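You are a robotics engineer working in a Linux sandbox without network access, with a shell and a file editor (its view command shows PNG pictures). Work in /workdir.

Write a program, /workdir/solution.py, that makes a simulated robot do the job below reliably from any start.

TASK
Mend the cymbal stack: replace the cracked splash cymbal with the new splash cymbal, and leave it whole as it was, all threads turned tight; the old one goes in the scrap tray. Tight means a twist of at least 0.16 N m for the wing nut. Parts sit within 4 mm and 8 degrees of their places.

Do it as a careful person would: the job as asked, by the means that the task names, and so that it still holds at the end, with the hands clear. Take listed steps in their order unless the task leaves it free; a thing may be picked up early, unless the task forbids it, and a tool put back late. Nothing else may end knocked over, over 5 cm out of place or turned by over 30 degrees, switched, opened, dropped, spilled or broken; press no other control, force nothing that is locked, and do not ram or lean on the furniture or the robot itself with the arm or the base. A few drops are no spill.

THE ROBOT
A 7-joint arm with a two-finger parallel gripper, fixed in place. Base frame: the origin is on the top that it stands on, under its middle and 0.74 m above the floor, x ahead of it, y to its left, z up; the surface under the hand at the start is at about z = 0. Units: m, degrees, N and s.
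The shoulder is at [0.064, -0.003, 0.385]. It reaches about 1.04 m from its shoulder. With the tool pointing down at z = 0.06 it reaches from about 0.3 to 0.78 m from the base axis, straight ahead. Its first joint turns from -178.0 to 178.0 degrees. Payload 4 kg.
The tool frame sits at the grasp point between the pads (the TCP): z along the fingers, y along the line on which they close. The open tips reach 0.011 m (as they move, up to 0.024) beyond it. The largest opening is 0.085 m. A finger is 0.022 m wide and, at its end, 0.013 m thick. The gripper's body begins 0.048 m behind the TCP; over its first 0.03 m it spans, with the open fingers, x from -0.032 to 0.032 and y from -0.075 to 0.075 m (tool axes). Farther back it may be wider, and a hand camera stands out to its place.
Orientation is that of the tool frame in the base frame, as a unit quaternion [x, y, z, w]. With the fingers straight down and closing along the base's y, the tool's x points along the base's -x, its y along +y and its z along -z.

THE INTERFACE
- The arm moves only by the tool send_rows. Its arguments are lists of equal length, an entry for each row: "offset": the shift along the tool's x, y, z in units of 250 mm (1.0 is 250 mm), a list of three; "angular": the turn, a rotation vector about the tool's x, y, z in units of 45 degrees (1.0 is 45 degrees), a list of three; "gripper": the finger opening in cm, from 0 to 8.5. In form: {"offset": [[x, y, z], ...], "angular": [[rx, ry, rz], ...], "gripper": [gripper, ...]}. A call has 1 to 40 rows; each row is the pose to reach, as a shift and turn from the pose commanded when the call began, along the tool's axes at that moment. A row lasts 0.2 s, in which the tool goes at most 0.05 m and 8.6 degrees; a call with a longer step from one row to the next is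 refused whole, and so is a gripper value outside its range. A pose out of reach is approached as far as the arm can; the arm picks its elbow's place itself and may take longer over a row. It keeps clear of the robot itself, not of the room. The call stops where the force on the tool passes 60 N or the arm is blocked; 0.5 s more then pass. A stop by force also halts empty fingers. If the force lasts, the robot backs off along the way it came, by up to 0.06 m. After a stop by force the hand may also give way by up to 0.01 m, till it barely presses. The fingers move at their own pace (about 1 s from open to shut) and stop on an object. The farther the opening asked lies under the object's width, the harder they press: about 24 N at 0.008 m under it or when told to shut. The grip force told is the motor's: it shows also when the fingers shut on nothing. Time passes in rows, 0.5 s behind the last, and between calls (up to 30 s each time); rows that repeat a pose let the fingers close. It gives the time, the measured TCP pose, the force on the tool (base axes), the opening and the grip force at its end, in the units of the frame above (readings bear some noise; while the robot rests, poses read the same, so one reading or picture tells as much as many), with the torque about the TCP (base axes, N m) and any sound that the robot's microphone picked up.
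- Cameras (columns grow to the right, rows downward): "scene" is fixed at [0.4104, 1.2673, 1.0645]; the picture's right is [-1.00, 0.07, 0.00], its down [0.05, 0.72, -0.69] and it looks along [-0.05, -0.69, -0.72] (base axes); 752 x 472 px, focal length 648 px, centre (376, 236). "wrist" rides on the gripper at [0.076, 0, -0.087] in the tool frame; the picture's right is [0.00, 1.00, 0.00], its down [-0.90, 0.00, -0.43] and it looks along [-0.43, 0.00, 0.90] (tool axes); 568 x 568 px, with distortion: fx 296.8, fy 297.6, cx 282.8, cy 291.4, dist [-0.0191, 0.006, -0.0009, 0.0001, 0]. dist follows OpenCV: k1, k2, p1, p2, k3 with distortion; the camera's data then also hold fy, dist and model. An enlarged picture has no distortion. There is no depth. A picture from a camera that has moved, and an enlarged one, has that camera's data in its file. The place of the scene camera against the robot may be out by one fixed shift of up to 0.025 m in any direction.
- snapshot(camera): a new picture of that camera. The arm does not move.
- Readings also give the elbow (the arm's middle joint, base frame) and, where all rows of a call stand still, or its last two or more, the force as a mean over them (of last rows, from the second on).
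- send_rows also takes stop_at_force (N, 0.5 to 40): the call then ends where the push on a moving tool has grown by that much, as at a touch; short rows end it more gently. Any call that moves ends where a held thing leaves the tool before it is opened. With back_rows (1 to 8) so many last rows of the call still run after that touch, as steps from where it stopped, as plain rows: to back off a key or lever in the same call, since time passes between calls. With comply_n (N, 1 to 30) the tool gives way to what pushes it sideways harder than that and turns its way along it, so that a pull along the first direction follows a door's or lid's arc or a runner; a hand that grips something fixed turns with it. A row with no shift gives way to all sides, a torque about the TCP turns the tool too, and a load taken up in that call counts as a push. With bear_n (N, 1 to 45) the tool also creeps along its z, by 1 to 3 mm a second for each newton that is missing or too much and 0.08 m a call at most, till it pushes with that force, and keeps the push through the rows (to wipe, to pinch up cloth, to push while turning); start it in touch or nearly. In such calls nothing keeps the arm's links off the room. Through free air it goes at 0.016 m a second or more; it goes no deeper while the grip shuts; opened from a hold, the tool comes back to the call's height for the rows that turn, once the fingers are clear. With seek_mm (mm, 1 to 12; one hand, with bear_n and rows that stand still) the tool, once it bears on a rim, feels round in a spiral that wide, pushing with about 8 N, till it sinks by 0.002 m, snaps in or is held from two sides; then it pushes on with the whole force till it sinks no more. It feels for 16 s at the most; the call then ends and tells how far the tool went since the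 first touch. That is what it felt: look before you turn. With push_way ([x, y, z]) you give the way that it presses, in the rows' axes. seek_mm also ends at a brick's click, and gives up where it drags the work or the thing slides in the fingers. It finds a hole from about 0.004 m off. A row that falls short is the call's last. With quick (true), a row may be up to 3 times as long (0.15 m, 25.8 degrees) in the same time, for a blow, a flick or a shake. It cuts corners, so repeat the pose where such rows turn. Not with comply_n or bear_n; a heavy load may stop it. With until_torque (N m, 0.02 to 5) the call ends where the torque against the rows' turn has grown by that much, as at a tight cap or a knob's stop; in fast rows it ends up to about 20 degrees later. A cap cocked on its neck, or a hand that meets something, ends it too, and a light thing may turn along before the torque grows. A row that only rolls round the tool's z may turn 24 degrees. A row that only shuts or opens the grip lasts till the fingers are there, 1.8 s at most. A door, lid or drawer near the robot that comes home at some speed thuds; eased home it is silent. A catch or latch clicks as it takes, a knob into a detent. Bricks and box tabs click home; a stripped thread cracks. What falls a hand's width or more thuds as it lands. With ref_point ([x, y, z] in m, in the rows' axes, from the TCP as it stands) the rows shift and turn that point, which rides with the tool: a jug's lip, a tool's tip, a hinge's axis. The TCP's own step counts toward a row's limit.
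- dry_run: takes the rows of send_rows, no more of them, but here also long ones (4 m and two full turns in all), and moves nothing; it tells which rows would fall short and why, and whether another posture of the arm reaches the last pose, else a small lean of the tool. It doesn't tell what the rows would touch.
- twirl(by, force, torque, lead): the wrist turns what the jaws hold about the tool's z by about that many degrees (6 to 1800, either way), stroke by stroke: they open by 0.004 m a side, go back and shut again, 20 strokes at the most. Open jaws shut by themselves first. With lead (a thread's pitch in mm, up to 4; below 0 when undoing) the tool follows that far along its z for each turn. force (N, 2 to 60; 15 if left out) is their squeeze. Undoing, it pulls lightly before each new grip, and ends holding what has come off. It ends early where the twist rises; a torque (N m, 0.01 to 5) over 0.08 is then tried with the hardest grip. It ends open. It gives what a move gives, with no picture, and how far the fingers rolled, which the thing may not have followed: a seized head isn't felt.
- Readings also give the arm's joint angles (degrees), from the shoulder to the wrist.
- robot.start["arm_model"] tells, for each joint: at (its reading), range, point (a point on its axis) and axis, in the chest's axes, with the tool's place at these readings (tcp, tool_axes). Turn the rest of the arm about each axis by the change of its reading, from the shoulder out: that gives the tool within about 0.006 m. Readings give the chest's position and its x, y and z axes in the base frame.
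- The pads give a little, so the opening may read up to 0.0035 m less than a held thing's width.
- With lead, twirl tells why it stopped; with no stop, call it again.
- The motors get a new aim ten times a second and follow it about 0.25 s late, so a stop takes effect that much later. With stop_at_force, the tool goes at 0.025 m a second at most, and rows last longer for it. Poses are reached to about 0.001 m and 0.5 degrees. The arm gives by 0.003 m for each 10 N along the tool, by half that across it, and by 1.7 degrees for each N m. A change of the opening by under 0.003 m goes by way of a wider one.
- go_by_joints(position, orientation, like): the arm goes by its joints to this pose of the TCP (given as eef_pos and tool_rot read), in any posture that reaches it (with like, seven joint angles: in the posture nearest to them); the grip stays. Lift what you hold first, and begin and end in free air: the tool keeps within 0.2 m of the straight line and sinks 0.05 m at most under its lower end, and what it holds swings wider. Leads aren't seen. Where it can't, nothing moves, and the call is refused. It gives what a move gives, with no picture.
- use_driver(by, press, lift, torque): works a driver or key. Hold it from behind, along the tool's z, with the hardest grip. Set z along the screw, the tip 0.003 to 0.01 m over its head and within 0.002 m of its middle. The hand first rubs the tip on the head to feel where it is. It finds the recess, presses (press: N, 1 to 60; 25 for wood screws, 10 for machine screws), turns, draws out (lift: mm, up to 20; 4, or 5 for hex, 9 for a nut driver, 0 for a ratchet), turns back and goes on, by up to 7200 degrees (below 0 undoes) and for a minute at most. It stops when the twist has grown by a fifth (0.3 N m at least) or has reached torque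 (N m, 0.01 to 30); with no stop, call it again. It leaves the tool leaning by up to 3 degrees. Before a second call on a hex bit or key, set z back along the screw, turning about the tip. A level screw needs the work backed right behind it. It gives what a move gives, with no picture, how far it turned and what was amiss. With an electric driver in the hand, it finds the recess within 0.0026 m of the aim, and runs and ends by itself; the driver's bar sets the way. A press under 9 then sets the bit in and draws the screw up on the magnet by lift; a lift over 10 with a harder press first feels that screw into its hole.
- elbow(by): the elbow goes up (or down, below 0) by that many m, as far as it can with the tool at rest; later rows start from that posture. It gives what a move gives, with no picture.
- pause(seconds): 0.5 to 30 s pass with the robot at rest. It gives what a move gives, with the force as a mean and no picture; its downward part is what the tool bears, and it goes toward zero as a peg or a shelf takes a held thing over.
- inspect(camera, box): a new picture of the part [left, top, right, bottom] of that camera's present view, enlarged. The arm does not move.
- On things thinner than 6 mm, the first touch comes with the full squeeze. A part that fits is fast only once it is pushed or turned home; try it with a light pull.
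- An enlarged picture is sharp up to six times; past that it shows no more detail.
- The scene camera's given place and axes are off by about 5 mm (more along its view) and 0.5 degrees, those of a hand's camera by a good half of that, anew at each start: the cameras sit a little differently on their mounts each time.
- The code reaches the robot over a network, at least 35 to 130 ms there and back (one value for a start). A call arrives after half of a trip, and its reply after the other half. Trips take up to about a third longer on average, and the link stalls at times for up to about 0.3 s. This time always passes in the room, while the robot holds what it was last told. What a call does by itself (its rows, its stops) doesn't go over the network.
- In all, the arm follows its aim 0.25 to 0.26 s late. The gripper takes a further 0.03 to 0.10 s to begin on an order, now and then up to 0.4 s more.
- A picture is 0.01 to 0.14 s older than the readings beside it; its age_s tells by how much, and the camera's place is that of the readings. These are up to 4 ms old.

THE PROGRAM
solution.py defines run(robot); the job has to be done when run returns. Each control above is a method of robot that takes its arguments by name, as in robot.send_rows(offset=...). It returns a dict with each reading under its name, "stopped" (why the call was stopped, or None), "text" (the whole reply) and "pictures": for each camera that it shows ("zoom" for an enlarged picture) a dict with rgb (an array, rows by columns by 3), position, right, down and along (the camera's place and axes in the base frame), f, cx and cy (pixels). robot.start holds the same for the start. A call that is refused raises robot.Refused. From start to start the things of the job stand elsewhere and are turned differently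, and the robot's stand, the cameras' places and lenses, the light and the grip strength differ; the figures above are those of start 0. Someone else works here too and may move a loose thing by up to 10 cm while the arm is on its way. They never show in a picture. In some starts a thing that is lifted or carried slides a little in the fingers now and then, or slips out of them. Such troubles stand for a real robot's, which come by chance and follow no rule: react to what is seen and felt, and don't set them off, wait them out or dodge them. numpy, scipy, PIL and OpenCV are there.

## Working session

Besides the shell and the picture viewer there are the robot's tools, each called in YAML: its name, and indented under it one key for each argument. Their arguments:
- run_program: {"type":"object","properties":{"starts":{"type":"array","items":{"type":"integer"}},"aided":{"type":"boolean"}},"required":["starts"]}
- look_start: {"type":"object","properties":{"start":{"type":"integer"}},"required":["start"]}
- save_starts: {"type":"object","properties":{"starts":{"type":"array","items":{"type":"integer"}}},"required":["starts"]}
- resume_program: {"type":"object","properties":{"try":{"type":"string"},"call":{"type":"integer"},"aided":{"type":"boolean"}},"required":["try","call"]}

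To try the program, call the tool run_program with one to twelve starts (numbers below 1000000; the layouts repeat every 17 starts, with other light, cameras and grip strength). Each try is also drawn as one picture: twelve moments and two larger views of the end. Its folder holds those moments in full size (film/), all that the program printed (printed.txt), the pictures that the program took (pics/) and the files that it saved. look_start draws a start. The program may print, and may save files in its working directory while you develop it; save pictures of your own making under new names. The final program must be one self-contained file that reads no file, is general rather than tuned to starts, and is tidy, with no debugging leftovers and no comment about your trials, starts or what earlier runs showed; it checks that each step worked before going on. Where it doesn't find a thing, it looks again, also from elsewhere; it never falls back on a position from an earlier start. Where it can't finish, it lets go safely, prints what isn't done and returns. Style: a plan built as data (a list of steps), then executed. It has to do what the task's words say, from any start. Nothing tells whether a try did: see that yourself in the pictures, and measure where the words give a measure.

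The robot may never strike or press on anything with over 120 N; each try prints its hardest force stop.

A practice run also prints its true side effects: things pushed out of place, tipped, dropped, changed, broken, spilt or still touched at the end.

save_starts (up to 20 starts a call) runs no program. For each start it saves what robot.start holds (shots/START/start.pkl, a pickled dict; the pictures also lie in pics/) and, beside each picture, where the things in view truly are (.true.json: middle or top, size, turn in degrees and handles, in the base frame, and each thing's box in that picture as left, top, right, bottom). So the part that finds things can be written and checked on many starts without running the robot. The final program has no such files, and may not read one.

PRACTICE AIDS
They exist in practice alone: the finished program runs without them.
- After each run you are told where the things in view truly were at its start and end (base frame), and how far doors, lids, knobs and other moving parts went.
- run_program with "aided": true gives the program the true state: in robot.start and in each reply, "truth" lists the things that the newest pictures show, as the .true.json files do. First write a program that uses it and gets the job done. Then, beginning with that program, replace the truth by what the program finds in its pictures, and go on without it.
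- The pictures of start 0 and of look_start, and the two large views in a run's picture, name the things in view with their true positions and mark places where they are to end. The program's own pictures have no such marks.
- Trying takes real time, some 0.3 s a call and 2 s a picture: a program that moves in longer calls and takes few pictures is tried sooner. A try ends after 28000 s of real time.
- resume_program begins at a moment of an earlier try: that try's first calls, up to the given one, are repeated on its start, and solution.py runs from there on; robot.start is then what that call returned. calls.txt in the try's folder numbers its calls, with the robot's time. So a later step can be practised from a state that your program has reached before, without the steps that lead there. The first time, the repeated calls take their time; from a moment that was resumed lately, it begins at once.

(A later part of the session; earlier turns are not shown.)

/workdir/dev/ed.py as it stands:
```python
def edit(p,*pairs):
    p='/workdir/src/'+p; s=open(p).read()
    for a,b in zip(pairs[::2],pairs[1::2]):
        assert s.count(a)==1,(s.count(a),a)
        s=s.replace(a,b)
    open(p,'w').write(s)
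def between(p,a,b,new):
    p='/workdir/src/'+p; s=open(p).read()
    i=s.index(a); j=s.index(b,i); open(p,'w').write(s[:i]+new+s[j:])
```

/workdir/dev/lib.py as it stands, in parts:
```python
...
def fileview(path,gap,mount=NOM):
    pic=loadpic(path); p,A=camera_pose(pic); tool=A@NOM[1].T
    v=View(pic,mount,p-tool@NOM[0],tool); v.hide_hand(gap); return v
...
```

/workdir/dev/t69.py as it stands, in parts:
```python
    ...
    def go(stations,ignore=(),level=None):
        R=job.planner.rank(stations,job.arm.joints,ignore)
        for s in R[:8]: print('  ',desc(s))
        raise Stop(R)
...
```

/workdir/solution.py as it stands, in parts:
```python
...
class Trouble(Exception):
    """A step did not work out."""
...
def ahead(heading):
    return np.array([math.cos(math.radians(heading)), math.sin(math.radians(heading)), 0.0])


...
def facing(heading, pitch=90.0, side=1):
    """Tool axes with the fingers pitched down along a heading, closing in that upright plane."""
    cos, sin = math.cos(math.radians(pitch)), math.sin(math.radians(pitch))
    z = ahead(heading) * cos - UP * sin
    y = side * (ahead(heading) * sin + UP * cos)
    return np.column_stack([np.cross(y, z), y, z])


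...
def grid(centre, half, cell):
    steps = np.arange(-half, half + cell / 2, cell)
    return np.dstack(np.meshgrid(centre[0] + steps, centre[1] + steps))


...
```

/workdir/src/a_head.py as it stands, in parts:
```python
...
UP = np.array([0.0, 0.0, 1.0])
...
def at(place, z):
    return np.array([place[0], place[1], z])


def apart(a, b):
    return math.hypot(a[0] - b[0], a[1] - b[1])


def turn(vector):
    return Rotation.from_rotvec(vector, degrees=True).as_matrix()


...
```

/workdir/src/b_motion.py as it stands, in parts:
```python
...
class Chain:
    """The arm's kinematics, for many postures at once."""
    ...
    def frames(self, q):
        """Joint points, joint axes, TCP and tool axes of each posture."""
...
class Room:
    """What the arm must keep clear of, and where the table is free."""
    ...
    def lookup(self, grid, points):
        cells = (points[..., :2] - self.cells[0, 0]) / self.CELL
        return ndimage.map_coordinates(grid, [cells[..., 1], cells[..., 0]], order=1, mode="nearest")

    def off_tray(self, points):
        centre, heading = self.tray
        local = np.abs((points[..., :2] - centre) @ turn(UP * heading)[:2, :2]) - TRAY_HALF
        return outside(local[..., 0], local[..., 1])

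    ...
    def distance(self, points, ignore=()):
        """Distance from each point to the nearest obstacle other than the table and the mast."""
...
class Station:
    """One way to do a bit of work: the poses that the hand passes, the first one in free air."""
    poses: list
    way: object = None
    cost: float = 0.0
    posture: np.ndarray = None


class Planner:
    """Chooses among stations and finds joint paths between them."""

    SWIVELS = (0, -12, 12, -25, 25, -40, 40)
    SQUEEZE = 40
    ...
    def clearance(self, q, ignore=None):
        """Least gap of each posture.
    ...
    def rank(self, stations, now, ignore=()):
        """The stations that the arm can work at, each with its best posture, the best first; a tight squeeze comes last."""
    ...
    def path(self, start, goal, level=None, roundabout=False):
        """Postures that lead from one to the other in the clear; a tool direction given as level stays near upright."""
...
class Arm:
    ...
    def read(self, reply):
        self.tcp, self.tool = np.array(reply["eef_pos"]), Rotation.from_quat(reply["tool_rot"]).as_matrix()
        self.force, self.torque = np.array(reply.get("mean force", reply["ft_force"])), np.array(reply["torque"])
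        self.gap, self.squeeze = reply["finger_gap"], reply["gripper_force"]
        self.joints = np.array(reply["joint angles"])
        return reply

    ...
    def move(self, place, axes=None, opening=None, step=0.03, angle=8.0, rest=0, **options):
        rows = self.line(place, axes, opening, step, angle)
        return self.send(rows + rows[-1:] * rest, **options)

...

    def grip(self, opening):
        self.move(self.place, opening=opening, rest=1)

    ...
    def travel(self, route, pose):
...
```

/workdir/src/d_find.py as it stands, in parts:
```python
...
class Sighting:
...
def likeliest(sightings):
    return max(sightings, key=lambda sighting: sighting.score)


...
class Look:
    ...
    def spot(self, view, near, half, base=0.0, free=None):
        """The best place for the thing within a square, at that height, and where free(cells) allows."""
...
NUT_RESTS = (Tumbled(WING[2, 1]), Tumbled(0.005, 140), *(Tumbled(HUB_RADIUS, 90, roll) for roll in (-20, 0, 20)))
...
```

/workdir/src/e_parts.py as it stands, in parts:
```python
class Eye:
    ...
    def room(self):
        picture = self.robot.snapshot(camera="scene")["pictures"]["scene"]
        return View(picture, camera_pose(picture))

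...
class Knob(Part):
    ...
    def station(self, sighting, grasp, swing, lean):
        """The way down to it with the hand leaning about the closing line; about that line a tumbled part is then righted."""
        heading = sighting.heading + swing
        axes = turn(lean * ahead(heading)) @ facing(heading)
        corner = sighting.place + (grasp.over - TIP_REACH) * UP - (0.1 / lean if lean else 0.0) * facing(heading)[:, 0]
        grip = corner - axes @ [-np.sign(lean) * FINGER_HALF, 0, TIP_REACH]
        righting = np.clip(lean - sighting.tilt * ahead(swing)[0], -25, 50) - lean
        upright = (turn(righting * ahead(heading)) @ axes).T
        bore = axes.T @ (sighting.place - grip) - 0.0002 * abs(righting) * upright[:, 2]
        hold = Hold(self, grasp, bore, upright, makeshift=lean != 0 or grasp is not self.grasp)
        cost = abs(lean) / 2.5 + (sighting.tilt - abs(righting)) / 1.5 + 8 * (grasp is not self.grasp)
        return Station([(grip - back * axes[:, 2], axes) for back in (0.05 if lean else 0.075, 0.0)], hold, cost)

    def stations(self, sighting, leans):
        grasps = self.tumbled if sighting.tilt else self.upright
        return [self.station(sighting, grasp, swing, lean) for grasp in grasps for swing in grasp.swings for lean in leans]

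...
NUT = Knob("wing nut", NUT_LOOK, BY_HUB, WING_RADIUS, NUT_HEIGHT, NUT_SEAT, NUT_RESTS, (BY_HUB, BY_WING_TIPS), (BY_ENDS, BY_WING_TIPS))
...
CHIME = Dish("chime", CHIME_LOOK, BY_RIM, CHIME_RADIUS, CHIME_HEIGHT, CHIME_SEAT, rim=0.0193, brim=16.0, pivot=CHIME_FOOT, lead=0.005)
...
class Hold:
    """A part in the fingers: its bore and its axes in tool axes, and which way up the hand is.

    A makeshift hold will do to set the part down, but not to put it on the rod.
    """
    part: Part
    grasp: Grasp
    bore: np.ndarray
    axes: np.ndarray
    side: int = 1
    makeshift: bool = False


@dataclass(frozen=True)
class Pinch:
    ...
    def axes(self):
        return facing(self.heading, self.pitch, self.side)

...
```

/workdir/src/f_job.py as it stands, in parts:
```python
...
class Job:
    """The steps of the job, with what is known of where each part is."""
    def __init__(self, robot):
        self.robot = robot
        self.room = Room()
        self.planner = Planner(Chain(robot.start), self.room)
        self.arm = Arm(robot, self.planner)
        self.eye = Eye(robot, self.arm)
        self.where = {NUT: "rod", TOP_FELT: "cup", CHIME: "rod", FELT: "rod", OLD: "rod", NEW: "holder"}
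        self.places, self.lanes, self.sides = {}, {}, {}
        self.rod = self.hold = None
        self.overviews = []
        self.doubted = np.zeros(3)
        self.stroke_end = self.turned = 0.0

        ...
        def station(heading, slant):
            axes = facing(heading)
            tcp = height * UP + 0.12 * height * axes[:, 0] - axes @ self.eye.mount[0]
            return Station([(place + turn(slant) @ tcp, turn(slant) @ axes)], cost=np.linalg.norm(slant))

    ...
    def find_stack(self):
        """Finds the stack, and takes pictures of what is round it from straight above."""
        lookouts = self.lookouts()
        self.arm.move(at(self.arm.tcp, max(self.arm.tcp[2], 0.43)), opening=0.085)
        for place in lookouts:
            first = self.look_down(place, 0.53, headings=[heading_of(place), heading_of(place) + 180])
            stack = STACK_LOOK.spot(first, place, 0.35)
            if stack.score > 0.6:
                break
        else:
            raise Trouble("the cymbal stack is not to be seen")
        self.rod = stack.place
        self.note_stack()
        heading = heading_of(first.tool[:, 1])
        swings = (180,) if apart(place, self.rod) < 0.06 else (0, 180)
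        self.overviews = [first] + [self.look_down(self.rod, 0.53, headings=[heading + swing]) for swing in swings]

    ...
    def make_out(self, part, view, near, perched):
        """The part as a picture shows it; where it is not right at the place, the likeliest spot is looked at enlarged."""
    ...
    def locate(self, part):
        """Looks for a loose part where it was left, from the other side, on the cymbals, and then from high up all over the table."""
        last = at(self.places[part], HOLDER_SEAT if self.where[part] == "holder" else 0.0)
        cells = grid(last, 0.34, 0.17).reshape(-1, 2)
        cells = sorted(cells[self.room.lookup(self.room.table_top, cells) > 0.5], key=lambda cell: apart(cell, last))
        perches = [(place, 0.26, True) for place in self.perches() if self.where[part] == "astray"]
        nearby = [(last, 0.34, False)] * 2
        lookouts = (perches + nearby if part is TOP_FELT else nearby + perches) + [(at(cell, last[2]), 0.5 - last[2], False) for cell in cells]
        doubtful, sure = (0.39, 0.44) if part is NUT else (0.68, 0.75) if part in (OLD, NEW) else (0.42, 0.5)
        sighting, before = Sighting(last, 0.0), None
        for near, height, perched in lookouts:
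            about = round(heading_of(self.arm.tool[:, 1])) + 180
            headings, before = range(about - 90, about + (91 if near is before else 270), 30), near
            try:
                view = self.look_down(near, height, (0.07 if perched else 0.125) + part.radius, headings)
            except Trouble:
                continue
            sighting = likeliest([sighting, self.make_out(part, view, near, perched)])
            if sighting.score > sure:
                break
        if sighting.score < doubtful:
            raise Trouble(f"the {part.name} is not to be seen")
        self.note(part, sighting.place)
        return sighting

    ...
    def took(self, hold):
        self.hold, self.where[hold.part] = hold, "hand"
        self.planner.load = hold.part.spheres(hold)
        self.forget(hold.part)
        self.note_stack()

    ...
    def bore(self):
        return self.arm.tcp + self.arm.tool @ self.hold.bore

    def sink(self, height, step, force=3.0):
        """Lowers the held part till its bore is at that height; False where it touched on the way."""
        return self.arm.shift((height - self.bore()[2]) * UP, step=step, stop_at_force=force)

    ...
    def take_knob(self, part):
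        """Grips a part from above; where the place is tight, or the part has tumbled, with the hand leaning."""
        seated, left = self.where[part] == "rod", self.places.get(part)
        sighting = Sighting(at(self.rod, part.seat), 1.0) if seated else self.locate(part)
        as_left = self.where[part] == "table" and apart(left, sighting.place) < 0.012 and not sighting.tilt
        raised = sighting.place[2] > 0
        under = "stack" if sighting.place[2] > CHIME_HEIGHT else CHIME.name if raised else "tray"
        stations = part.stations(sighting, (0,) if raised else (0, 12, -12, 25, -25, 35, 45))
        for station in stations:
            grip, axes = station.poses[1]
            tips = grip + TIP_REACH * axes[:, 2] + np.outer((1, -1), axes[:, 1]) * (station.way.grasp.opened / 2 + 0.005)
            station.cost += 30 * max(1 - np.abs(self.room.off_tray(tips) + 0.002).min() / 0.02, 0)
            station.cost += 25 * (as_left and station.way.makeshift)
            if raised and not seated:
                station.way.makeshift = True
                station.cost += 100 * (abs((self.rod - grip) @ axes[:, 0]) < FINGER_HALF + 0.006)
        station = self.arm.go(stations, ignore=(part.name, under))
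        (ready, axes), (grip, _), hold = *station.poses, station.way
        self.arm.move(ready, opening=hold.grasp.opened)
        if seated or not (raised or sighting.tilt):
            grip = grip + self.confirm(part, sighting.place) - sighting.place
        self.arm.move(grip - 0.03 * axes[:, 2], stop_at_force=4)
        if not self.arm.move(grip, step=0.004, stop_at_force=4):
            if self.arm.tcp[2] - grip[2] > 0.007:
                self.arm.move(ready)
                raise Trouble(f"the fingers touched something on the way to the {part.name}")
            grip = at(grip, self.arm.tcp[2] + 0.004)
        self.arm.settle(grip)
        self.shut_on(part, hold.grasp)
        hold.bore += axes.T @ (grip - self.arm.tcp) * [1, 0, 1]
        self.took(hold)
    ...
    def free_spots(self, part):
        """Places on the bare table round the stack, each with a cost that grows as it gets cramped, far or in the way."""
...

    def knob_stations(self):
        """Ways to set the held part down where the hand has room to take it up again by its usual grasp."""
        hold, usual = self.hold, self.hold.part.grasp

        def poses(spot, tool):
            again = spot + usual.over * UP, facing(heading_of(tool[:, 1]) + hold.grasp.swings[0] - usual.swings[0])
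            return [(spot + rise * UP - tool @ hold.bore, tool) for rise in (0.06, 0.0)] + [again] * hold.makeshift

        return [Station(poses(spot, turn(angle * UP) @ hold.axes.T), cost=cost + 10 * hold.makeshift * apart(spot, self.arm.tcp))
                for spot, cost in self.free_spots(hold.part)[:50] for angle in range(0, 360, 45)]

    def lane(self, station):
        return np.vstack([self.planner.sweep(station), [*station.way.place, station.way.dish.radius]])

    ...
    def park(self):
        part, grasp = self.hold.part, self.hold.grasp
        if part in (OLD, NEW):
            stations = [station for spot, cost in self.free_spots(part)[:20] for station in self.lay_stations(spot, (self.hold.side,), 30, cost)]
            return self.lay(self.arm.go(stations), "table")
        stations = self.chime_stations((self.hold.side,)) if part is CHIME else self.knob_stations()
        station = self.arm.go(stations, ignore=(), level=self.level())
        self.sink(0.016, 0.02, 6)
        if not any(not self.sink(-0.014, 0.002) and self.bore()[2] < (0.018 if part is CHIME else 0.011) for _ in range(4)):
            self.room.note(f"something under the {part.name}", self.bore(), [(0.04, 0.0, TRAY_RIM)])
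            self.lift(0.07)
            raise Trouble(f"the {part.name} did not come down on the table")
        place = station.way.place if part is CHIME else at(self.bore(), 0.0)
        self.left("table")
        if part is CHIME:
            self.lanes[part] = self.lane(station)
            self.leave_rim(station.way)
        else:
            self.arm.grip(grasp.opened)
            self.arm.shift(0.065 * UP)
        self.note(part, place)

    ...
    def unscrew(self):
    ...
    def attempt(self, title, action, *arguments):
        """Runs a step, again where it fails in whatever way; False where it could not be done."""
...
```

```bash
cd /workdir && ls runs/069_start158/film; grep -l "had to be set down" runs/*/printed.txt runs/*/trace.txt 2>/dev/null | tr '\n' ' '; cat dev/x9.py dev/x10.py dev/x11.py dev/x12.py | head -120
```

```text
00_0s.png
01_55s.png
02_91s.png
03_134s.png
04_192s.png
05_272s.png
06_350s.png
07_493s.png
08_698s.png
09_878s.png
10_1039s.png
11_1165s.png
runs/055_start92/printed.txt runs/059_start82/printed.txt runs/060_start112/printed.txt runs/067_start154/printed.txt runs/069_start158/printed.txt runs/055_start92/trace.txt runs/059_start82/trace.txt runs/060_start112/trace.txt runs/067_start154/trace.txt def test(job, spy):
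    job.grip_nut(range(0, 101, 20)); job.arm.grip(0.062); job.arm.shift(0.06 * UP)
    ch = job.planner.chain
    def step(f):
        q = job.arm.joints[None]; p0, A0 = job.arm.place, job.arm.axes; f()
        sw = Rotation.from_matrix(job.arm.axes @ A0.T).as_rotvec(degrees=True)
        for k in np.linspace(0, 1, 5)[1:]: q = ch.follow(q, (p0 + k * (job.arm.place - p0))[None], (turn(k * sw) @ A0)[None])[0]
        print(np.round(job.arm.joints).astype(int).tolist(), 'model', np.round(q[0]).astype(int).tolist())
    step(lambda: None)
    for to in (90, 180, 90, 0, 90, 180, 90): step(lambda: job.roll(to, 22.5, 0.0))
    step(lambda: job.arm.shift(0.08 * UP)); step(lambda: job.arm.shift(np.array([0.1, 0, 0]))); step(lambda: job.arm.move(job.arm.place, turn([0, -25, 0]) @ job.arm.axes))
    step(lambda: job.arm.move(job.arm.place, turn([0, 0, 40]) @ job.arm.axes))
def test(job, spy):
    arm = job.arm; R = turn(UP * YAW); W = lambda u, v: at(job.rod, 0) + R @ [u, v, 0]
    loc = lambda p: np.round(((at(p, 0) - at(job.rod, 0)) @ R)[:2] * 1e3).astype(int).tolist()
    key = 'nut' if PART is NUT else 'felt'
    def get(self):
        if self.hold is None:
            self.take_knob(PART)
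            print('  took lean %.0f' % np.degrees(np.arccos(-arm.tool[2, 2])), self.hold.grasp.opened, 'gap %.1f' % (arm.gap * 1e3), self.hold.makeshift)
        if self.hold.makeshift:
            self.park(); print('  parked', loc(self.places[PART])); raise Trouble('anew')
    for u, v in SPOTS:
        if job.hold is not None: job.attempt('park', Job.park)
        home = job.places[PART]
        _st = Knob.stations
        Knob.stations = lambda self, s, leans: _st(self, s, (45,))
        ok = job.attempt('lean', lambda s: s.hold or s.take_knob(PART)); Knob.stations = _st
        if not ok: return
        _fs = Job.free_spots; Job.free_spots = lambda s, p: [(W(u, v), 0.0)]; job.hold.makeshift = False
        ok = job.attempt('place', Job.park); Job.free_spots = _fs
        if not ok: continue
        print('placed', u, v)
        job.note(PART, W(u, v - 0.07))
        if not job.attempt('get', get): return
def test(job, spy):
    arm = job.arm
    _p = Job.pinches
    Job.pinches = lambda s, dish, where, *a, **k: [x for x in _p(s, dish, where, *a, **k) if where != 'holder' or x.way.pitch == PITCH]
    job.take_dish(NEW)
    def tell(what):
        o = spy.snapshot(camera='wrist'); T = {t['name']: t for t in o['truth']}; t = T['new splash cymbal']
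        mid = job.hold.bore - 0.0065 * job.hold.axes[:, 2]
        print(what, 'true middle - believed (tool axes)', np.round((arm.tool.T @ (np.array(t['centre']) - arm.tcp) - mid) * 1e3, 1), 'tilt', t.get('tilt'), 'gap %.1f' % (arm.gap * 1e3), T.get('cymbal holder', {}).get('centre'))
    tell('lifted')
    if FULL:
        n = spy.n; job.attempt('stack', Job.stack); print('calls', spy.n - n)
def test(job, spy):
    arm = job.arm
    _p = Job.pinches; _l = Job.locate
    def tell(what):
        o = spy.snapshot(camera='wrist'); T = {t['name']: t for t in o['truth']}; t = T['new splash cymbal']
        if job.hold is None: return print(what, t['centre'], t.get('tilt'), T.get('cymbal holder', {}).get('centre'))
        mid = job.hold.bore - 0.0065 * job.hold.axes[:, 2]
        print(what, 'true - believed', np.round((arm.tool.T @ (np.array(t['centre']) - arm.tcp) - mid) * 1e3, 1), 'tilt', t.get('tilt'), 'gap %.1f' % (arm.gap * 1e3), T.get('cymbal holder', {}).get('centre'))
    job.locate(NEW); home = job.places[NEW].copy()
    Job.confirm = lambda *a: None
    for pitch, err in CASES:
        got = []
        def pinches(s, dish, where, *a, **k):
            return [x for x in _p(s, dish, where, *a, **k) if where != 'holder' or x.way.pitch == pitch]
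        Job.pinches = pinches
        Job.locate = lambda s, part: s.note(NEW, home + np.array(err) * 1e-3)
        _lift = Job.lift; Job.lift = lambda s, h: None
        _g = Arm.go
        def go(s, *a, **k): got.append(_g(s, *a, **k)); return got[-1]
        Arm.go = go
        ok = job.attempt('take', Job.take_dish, NEW); Arm.go = _g; Job.lift = _lift
        print('pitch', pitch, err, 'cost %.1f' % got[-1].cost, 'force', np.round(arm.force, 1)); tell('  gripped')
        pinch = got[-1].way; job.left('holder'); job.note(NEW, home)
        play = arm.place - pinch.row(pinch.tilt, 0.0)[0]
        arm.send([(p + play, a, o) for p, a, o in pinch.rock(pinch.tilt, 17, 0.0)])
        low = dataclasses.replace(pinch); rows = [pinch.row(17, 0.016)] * 3 + pinch.rock(17, 0, 0.022) + [pinch.row(0, 0.022, slack=0.004, back=b) for b in (0, 0.01, 0.02, 0.03, 0.04)]
        arm.send([(p + play, a, o) for p, a, o in rows]); arm.move(pinch.row(0, 0.022, back=0.045, up=0.04)[0]); tell('  left')
```

```bash
cd /workdir && cat > dev/t70.py <<'EOF'
import sys; sys.path.insert(0,'/workdir/dev')
from lib import *
S=pickle.load(open('/workdir/runs/070_start158/states.pkl','rb'))
st=S['set the wing nut on the rod']; mount=st['mount']
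f='/workdir/runs/069_start158/pics/%03d_zoom.png'
for n in (334,338,341,344,348,351,354,359,362,367,374,381):
    v=fileview(f%n,0.062,mount)
    h,w=v.rgb.shape[:2]; ray=v.axes@np.r_[(np.array([w/2,h/2])-v.centre)/v.focal,1]; near=at(v.place-ray*(v.place[2]-0.011)/ray[2],0)
    r=[l.spot(v,near,0.015,0.0) for l in NUT_RESTS]; b=likeliest(r)
    print(n,b.place*1e3,b.heading,b.tilt,'%.2f'%b.score)
EOF
python3 dev/t70.py; cat dev/ed.py; cat dev/x5.py dev/x6.py | head -70
```

```text
334 [633.26 331.02   0.  ] 186.0 90 0.30
338 [572.29  49.91   0.  ] 138.0 90 0.27
341 [429.79 155.49   0.  ] 228.0 90 0.28
344 [632.78 330.7    0.  ] 180.0 90 0.29
348 [506.64 447.26   0.  ] 108.0 0.0 0.27
351 [640.22 456.56   0.  ] 42.0 90 0.30
354 [314.19 136.55   0.  ] 198.0 90 0.22
359 [136.9 133.2   0. ] 228.0 90 0.33
362 [631.19 566.04   0.  ] 0.0 90 0.29
367 [748.15 446.62   0.  ] 270.0 90 0.28
374 [115.79  60.53   0.  ] 264.0 90 0.27
381 [617.42 571.14   0.  ] 24.0 90 0.27
def edit(p,*pairs):
    p='/workdir/src/'+p; s=open(p).read()
    for a,b in zip(pairs[::2],pairs[1::2]):
        assert s.count(a)==1,(s.count(a),a)
        s=s.replace(a,b)
    open(p,'w').write(s)
def between(p,a,b,new):
    p='/workdir/src/'+p; s=open(p).read()
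    i=s.index(a); j=s.index(b,i); open(p,'w').write(s[:i]+new+s[j:])
def test(job, spy):
    arm = job.arm; arm.place, arm.axes, arm.opening = arm.tcp, arm.tool, 0
    pinch = Pinch(CHIME, at(job.rod, CHIME_SEAT), heading_of(arm.tool[:, 2]), 16, 1 if arm.tool[2, 1] > 0 else -1, CHIME.lead)
    job.took(pinch.hold()); job.recover()
    for i in STEPS:
        title, _, *step = PLAN[i]
        if not job.attempt(title, *step): break
    print({k.name: v for k, v in job.where.items()})
def show(job, spy, tag):
    out = []; T = spy.last.get('truth') or []; ch = [t for t in T if 'chime' in t['name']]
    for t in T:
        c = np.array(t.get('centre', [0, 0, 0]))
        if 'chime' in t['name']: out.append(f"chime r{apart(c, job.rod)*1e3:.0f} z{c[2]*1e3:.0f} t{t.get('tilt')}")
        if 'felt' in t['name'] and not (0.095 < c[2] < 0.117 and apart(c, job.rod) < 0.004): out.append(f"felt c{apart(c, ch[0]['centre'])*1e3 if ch else -1:.0f} z{c[2]*1e3:.0f} t{t.get('tilt')}")
    print(tag, '; '.join(out))
def test(job, spy):
    arm = job.arm; rnd = np.random.default_rng(SEED)
    _loc = Job.locate
    def loc(self, part):
        s = _loc(self, part)
        if part is TOP_FELT: print(f'  seen t{s.tilt:.0f} s{s.score:.2f} z{s.place[2]*1e3:.0f}')
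        return s
    Job.locate = loc
    def take(self):
        if self.hold is None: self.take_dish(CHIME)
    for i in range(N):
        if not job.attempt('take', take): return
        if ONROD: arm.shift((rnd.uniform(0.152, 0.165) - job.bore()[2]) * UP - 0.004 * ahead(heading_of(arm.tool[:, 2])))
        else:
            arm.go(job.chime_stations((job.hold.side,)), ignore=(), level=job.level()); arm.shift((rnd.uniform(*H) - job.bore()[2]) * UP)
        b = job.bore()
        try: arm.grip(0.03)
        except Slipped: pass
        job.attempt('rec', Job.recover); job.look_down(at(b, 0), 0.45); show(job, spy, f'drop z{b[2]*1e3:.0f}:')
        if not job.attempt('gather', Job.gather_felt): return
        print('  top felt:', job.where[TOP_FELT])
        if not (job.attempt('chime', Job.bring, CHIME, 'rod') and job.attempt('bed', Job.bed_felt)): return
        job.look_down(at(job.rod, 0.13), 0.25); show(job, spy, '  end:')
```

View /workdir/runs/069_start158/film/09_878s.png

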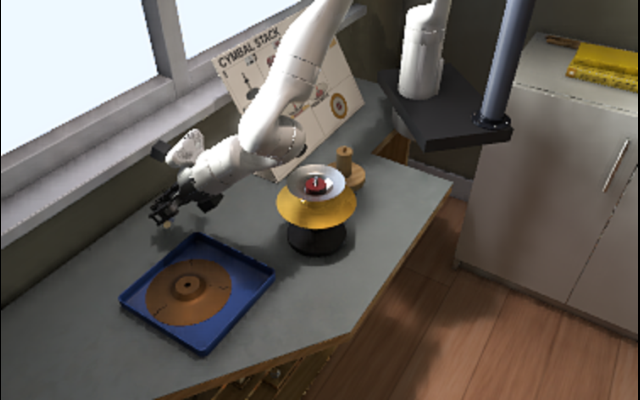

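```bash
cd /workdir && rm -rf dev/src_069 && cp -r src dev/src_069 && python3 - <<'EOF'
import sys; sys.path.insert(0,'dev')
from ed import *
edit('b_motion.py',
'''    def grip(self, opening):''',
'''    def rise(self, height):
        """Lifts the open hand to a height; an arm that stands close to the mast swings away from it as it does."""
        postures = self.joints + np.outer((0, -15, 15), np.eye(7)[0])
        best = np.minimum(self.planner.clearance(postures), 0.0).argmax()
        _, _, places, axes = self.planner.chain.frames(postures)
        if best:
            self.travel(postures[[best]], (at(places[best], max(places[best, 2], height)), axes[best]))
        self.move(at(self.tcp, max(self.tcp[2], height)), opening=0.085)

    def grip(self, opening):''')
edit('e_parts.py',
'''        hold = Hold(self, grasp, bore, upright, makeshift=lean != 0 or grasp is not self.grasp)
        cost = abs(lean) / 2.5 + (sighting.tilt - abs(righting)) / 1.5 + 8 * (grasp is not self.grasp)
''','''        tilt = sighting.tilt - abs(righting)
        lying = Sighting(0 * UP, 1.0, sighting.heading, max(tilt, 90) if tilt > 40 else 0)
        hold = Hold(self, grasp, bore, upright, makeshift=lean != 0 or grasp is not self.grasp, lying=lying)
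        cost = abs(lean) / 2.5 + tilt / 1.5 + 8 * (grasp is not self.grasp)
''',
'''    def stations(self, sighting, leans):''','''    def stations(self, sighting, leans=(0, 12, -12, 25, -25, 35, 45)):''',
'''    A makeshift hold will do to set the part down, but not to put it on the rod.
''','''    A makeshift hold will do to set the part down, but not to put it on the rod; lying tells how it then comes to rest.
''',
'''    makeshift: bool = False
''','''    makeshift: bool = False
    lying: Sighting = None
''')
edit('f_job.py',
'''        self.arm.move(at(self.arm.tcp, max(self.arm.tcp[2], 0.43)), opening=0.085)
''','''        self.arm.rise(0.43)
''',
'''        self.overviews = []
''','''        self.overviews, self.failed_grips = [], []
''',
'''            sighting = likeliest([sighting, self.make_out(part, view, near, perched)])
''','''            seen = self.make_out(part, view, near, perched)
            agreed = part is NUT and min(seen.score, sighting.score) > 0.335 and apart(seen.place, sighting.place) < 0.005
            sighting = likeliest([sighting, seen])
            sighting.score += 0.06 * agreed
''',
'''        self.hold, self.where[hold.part] = hold, "hand"
''','''        self.hold, self.where[hold.part], self.failed_grips = hold, "hand", []
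''',
'''        stations = part.stations(sighting, (0,) if raised else (0, 12, -12, 25, -25, 35, 45))
''','''        stations = part.stations(sighting, (0,)) if raised else part.stations(sighting)
''',
'''            station.cost += 30 * max(1 - np.abs(self.room.off_tray(tips) + 0.002).min() / 0.02, 0)
''','''            station.cost += 45 * max(1 - np.abs(self.room.off_tray(tips) + 0.002).min() / 0.022, 0)
            station.cost += 20 * sum(apart(grip, place) < 0.02 and abs(axes[:, 1] @ line) > 0.9 for place, line in self.failed_grips)
''',
'''        self.arm.move(grip - 0.03 * axes[:, 2], stop_at_force=4)
''','''        self.failed_grips.append((grip, axes[:, 1]))
        self.arm.move(grip - 0.03 * axes[:, 2], stop_at_force=4)
''',
'''        if not any(not self.sink(-0.014, 0.002) and self.bore()[2] < (0.018 if part is CHIME else 0.011) for _ in range(4)):
''','''        down = 0.018 if part is CHIME or self.hold.makeshift else 0.011
        if not any(not self.sink(-0.014, 0.002) and self.bore()[2] < down for _ in range(4)):
''')
between('f_job.py','    def knob_stations(self):','    def lane(self, station):','''    def knob_stations(self):
        """Ways to set the held part down; after a makeshift hold, so that the hand has room for the best grasp on it as it then lies."""
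        hold, tool = self.hold, self.hold.axes.T
        poses = [(rise * UP - tool @ hold.bore, tool) for rise in (0.06, 0.0)]
        if hold.makeshift:
            again = min(hold.part.stations(hold.lying), key=lambda station: station.cost - station.poses[1][1][:, 1] @ tool[:, 1])
            poses.append(again.poses[1])
        return [Station([(spot + turn(angle * UP) @ place, turn(angle * UP) @ axes) for place, axes in poses],
                        cost=cost + 10 * hold.makeshift * apart(spot, self.arm.tcp))
                for spot, cost in self.free_spots(hold.part)[:50] for angle in range(0, 360, 45)]

''')
EOF
python3 dev/t69.py; python3 - <<'EOF'
import sys; sys.path.insert(0,'/workdir/dev')
from lib import *
S=pickle.load(open('/workdir/dev/starts_all.pkl','rb'))
for n,st in S.items():
    ch=Chain(st); pl=Planner(ch,Room()); q=np.array(st['joint angles'])+np.outer((0,-15,15),np.eye(7)[0]); c=pl.clearance(q); b=np.minimum(c,0).argmax()
    if b: print(n,b,c*1e3,np.array(st['eef_pos']),ch.frames(q)[2][b])
EOF
```

```text
   cost 51.8 grasp 0.068 lean 12 toward -30 y-heading 60 tcp [520.73 263.37  23.77] put-lean 50 bore [-8.36  0.   28.65]
   cost 57.3 grasp 0.068 lean 0 toward 60 y-heading -120 tcp [518.6 264.6  22. ] put-lean 25 bore [ 2.11 -0.   26.53]
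   cost 65.7 grasp 0.068 lean 25 toward -30 y-heading 60 tcp [522.03 262.62  24.45] put-lean 50 bore [-10.57   0.    27.04]
   cost 65.7 grasp 0.068 lean 12 toward -30 y-heading -120 tcp [520.73 263.37  23.77] put-lean 25 bore [ 3.64 -0.   26.12]
   cost 72.1 grasp 0.05 lean 0 toward 150 y-heading -30 tcp [518.6 264.6  27. ] put-lean 0 bore [ 0. -0. 27.]
   cost 72.7 grasp 0.05 lean 0 toward -30 y-heading 150 tcp [518.6 264.6  27. ] put-lean 0 bore [-0. -0. 27.]
   cost 77.5 grasp 0.05 lean 12 toward 60 y-heading -30 tcp [519.83 266.73  28.77] put-lean 12 bore [ 3.58  0.   28.66]
   cost 78.1 grasp 0.05 lean 12 toward 60 y-heading 150 tcp [519.83 266.73  28.77] put-lean 12 bore [-3.58 -0.   28.66]
park:
   75.3 [541.52 294.34  24.82] [ 0.2  -0.74 -0.64]
   75.7 [566.52 294.34  24.82] [ 0.2  -0.74 -0.64]
   124.6 [541.52 319.34  24.82] [ 0.2  -0.74 -0.64]
   cost 53.3 grasp 0.068 lean 0 toward 108 y-heading -72 tcp [690.3 302.5  22. ] put-lean 50 bore [-7.66 -0.   28.43]
   cost 62.9 grasp 0.068 lean 12 toward -162 y-heading -72 tcp [687.96 301.74  23.77] put-lean 50 bore [-8.36  0.   28.65]
   cost 70.5 grasp 0.068 lean 0 toward -72 y-heading 108 tcp [690.3 302.5  22. ] put-lean 25 bore [ 2.11 -0.   26.53]
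   cost 73.2 grasp 0.05 lean 0 toward -162 y-heading 18 tcp [690.3 302.5  27. ] put-lean 0 bore [-0. -0. 27.]
   cost 74.1 grasp 0.05 lean 12 toward 108 y-heading 18 tcp [689.54 304.84  28.77] put-lean 12 bore [ 3.58  0.   28.66]
   cost 74.3 grasp 0.068 lean 25 toward -162 y-heading -72 tcp [686.53 301.28  24.45] put-lean 50 bore [-10.57  -0.    27.04]
   cost 77.6 grasp 0.05 lean 12 toward 108 y-heading -162 tcp [689.54 304.84  28.77] put-lean 12 bore [-3.58 -0.   28.66]
   cost 79.6 grasp 0.068 lean 12 toward -162 y-heading 108 tcp [687.96 301.74  23.77] put-lean 25 bore [ 3.64 -0.   26.12]
park:
   6.6 [565.6  244.36  24.14] [ 0.24 -0.73 -0.64]
   7.0 [565.6  219.36  24.14] [ 0.24 -0.73 -0.64]
   8.0 [590.6  219.36  24.14] [ 0.24 -0.73 -0.64]
   9.3 [565.6  269.36  24.14] [ 0.24 -0.73 -0.64]
63 1 [-15.11  23.6  -59.93] [0.04 0.46 0.39] [0.16 0.45 0.39]
83 1 [ -3.41  33.31 -48.15] [0.12 0.5  0.33] [0.25 0.47 0.33]
106 1 [-19.68  20.6  -64.27] [0.02 0.46 0.34] [0.14 0.46 0.34]
115 1 [-17.63  21.73 -60.78] [0.04 0.46 0.37] [0.16 0.45 0.37]
129 1 [-38.33   6.84 -87.11] [-0.13  0.44  0.39] [-0.01  0.48  0.39]
132 1 [ -8.7   28.6  -52.98] [0.06 0.46 0.4 ] [0.18 0.44 0.4 ]
153 1 [-45.42  -0.73 -95.89] [0.   0.49 0.36] [0.13 0.49 0.36]
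156 1 [-41.37  -1.73 -86.99] [0.01 0.46 0.41] [0.13 0.46 0.41]
163 1 [-31.82  11.37 -81.03] [-0.16  0.43  0.39] [-0.04  0.47  0.38]
5 1 [-15.18  24.05 -57.93] [0.04 0.46 0.35] [0.16 0.45 0.35]
```

```bash
cd /workdir && python3 - <<'EOF'
import sys; sys.path.insert(0,'dev')
from ed import *
edit('b_motion.py','np.minimum(self.planner.clearance(postures), 0.0)','np.minimum(self.planner.clearance(postures), -0.01)',
'''    posture: np.ndarray = None
''','''    posture: np.ndarray = None

    def moved(self, to, angle, way=None):
        """The same work, turned about the upright through the origin and then shifted to a place."""
        swing = turn(angle * UP)
        return Station([(to + swing @ place, swing @ axes) for place, axes in self.poses], way, self.cost)
''')
between('f_job.py','    def knob_stations(self):','    def lane(self, station):','''    def knob_stations(self):
        """Ways to set the held part down; after a makeshift hold, so that the hand has room for a good grasp on it as it then lies."""
        hold, tool = self.hold, self.hold.axes.T
        poses = [(rise * UP - tool @ hold.bore, tool) for rise in (0.06, 0.0)]
        spots = [(spot, angle, cost) for spot, cost in self.free_spots(hold.part)[:50] for angle in range(0, 360, 45)]
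        stations = [Station(poses, cost=cost).moved(spot, angle) for spot, angle, cost in spots]
        if hold.makeshift:
            grasps = sorted(hold.part.stations(hold.lying), key=lambda grasp: grasp.cost)[:3]
            again = [grasp.moved(spot, angle, i) for i, (spot, angle, _) in enumerate(spots) for grasp in grasps]
            costs = {grasp.way: grasp.cost for grasp in reversed(self.planner.rank(again, self.arm.joints))}
            for i, station in enumerate(stations):
                station.cost += costs.get(i, 100) / 2 + 10 * apart(spots[i][0], self.arm.tcp)
        return stations

''')
EOF
time python3 dev/t69.py | grep -A4 park
cat > dev/x13.py <<'EOF'

def get(self):
    if self.hold is None:
        self.take_knob(NUT)
        print('  took lean %.0f' % np.degrees(np.arccos(-self.arm.tool[2, 2])), self.hold.grasp.opened, 'gap %.1f' % (self.arm.gap * 1e3), self.hold.makeshift, self.hold.lying.tilt)
    if self.hold.makeshift:
        self.park(); raise Trouble('anew')
def drops(self):
    rnd = np.random.default_rng(int(self.rod[0] * 1e5)); arm = self.arm; t0 = _time.time()
    _loc = Job.locate
    def loc(s, part):
        r = _loc(s, part); T = [t for t in s.robot.last.get('truth') or [] if 'nut' in t['name']]
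        print(f'  seen t{r.tilt:.0f} s{r.score:.2f} true t', T and T[0].get('tilt'), 'r%.0f' % (1e3 * apart(r.place, s.rod)), 'tray%.0f' % (1e3 * s.room.off_tray(r.place))); return r
    Job.locate = loc
    self.unscrew()
    for k in range(4):
        if k >= 2 and _time.time() - t0 > 780: break
        cells = grid(self.rod, 0.25, 0.02).reshape(-1, 2); pts = np.insert(cells, 2, 0.01, axis=1)
        ok = (self.room.lookup(self.room.table_top, cells) > 0.5) & (self.room.distance(pts) > 0.03) & (np.linalg.norm(cells - self.rod[:2], axis=1) < 0.22) & (np.linalg.norm(cells - self.rod[:2], axis=1) > 0.11) & (self.room.lookup(self.room.table_margin, cells) > 0.035)
        for _ in range(20):
            spot = at(cells[rnd.choice(np.flatnonzero(ok))], 0.0); h = rnd.uniform(0, 360)
            axes = turn(rnd.uniform(35, 55) * ahead(rnd.uniform(0, 360))) @ facing(h)
            try: arm.go([Station([(spot + 0.085 * UP, axes)])]); break
            except Slipped: raise
            except Trouble: pass
        try: arm.grip(0.06)
        except Slipped: pass
        self.attempt('rec', Job.recover); print('drop', k)
        if not self.attempt('get', get): return
        print('  got it')
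PLAN = PLAN[:4] + [('drops', False, lambda s: s.__dict__.setdefault('once', []) or (s.once.append(1), drops(s)))]
EOF
dev/build.sh; cat dev/x13.py >> solution.py; python3 -c "import ast;ast.parse(open('/workdir/solution.py').read())"
```

```text
park:
   21.0 [529.8  249.04  24.82] [ 0.74  0.2  -0.64]
   22.3 [554.8  249.04  24.82] [ 0.74  0.2  -0.64]
   23.3 [541.52 269.34  24.82] [ 0.2  -0.74 -0.64]
   25.1 [566.52 219.34  24.82] [ 0.2  -0.74 -0.64]
--
park:
   5.5 [565.6  244.36  24.14] [ 0.24 -0.73 -0.64]
   5.9 [565.6  219.36  24.14] [ 0.24 -0.73 -0.64]
   6.6 [565.6  194.36  24.14] [ 0.24 -0.73 -0.64]
   8.1 [529.78 248.13  24.14] [ 0.73  0.24 -0.64]
2075 solution.py
real	0m11.559s
user	0m10.943s
sys	0m0.416s
```

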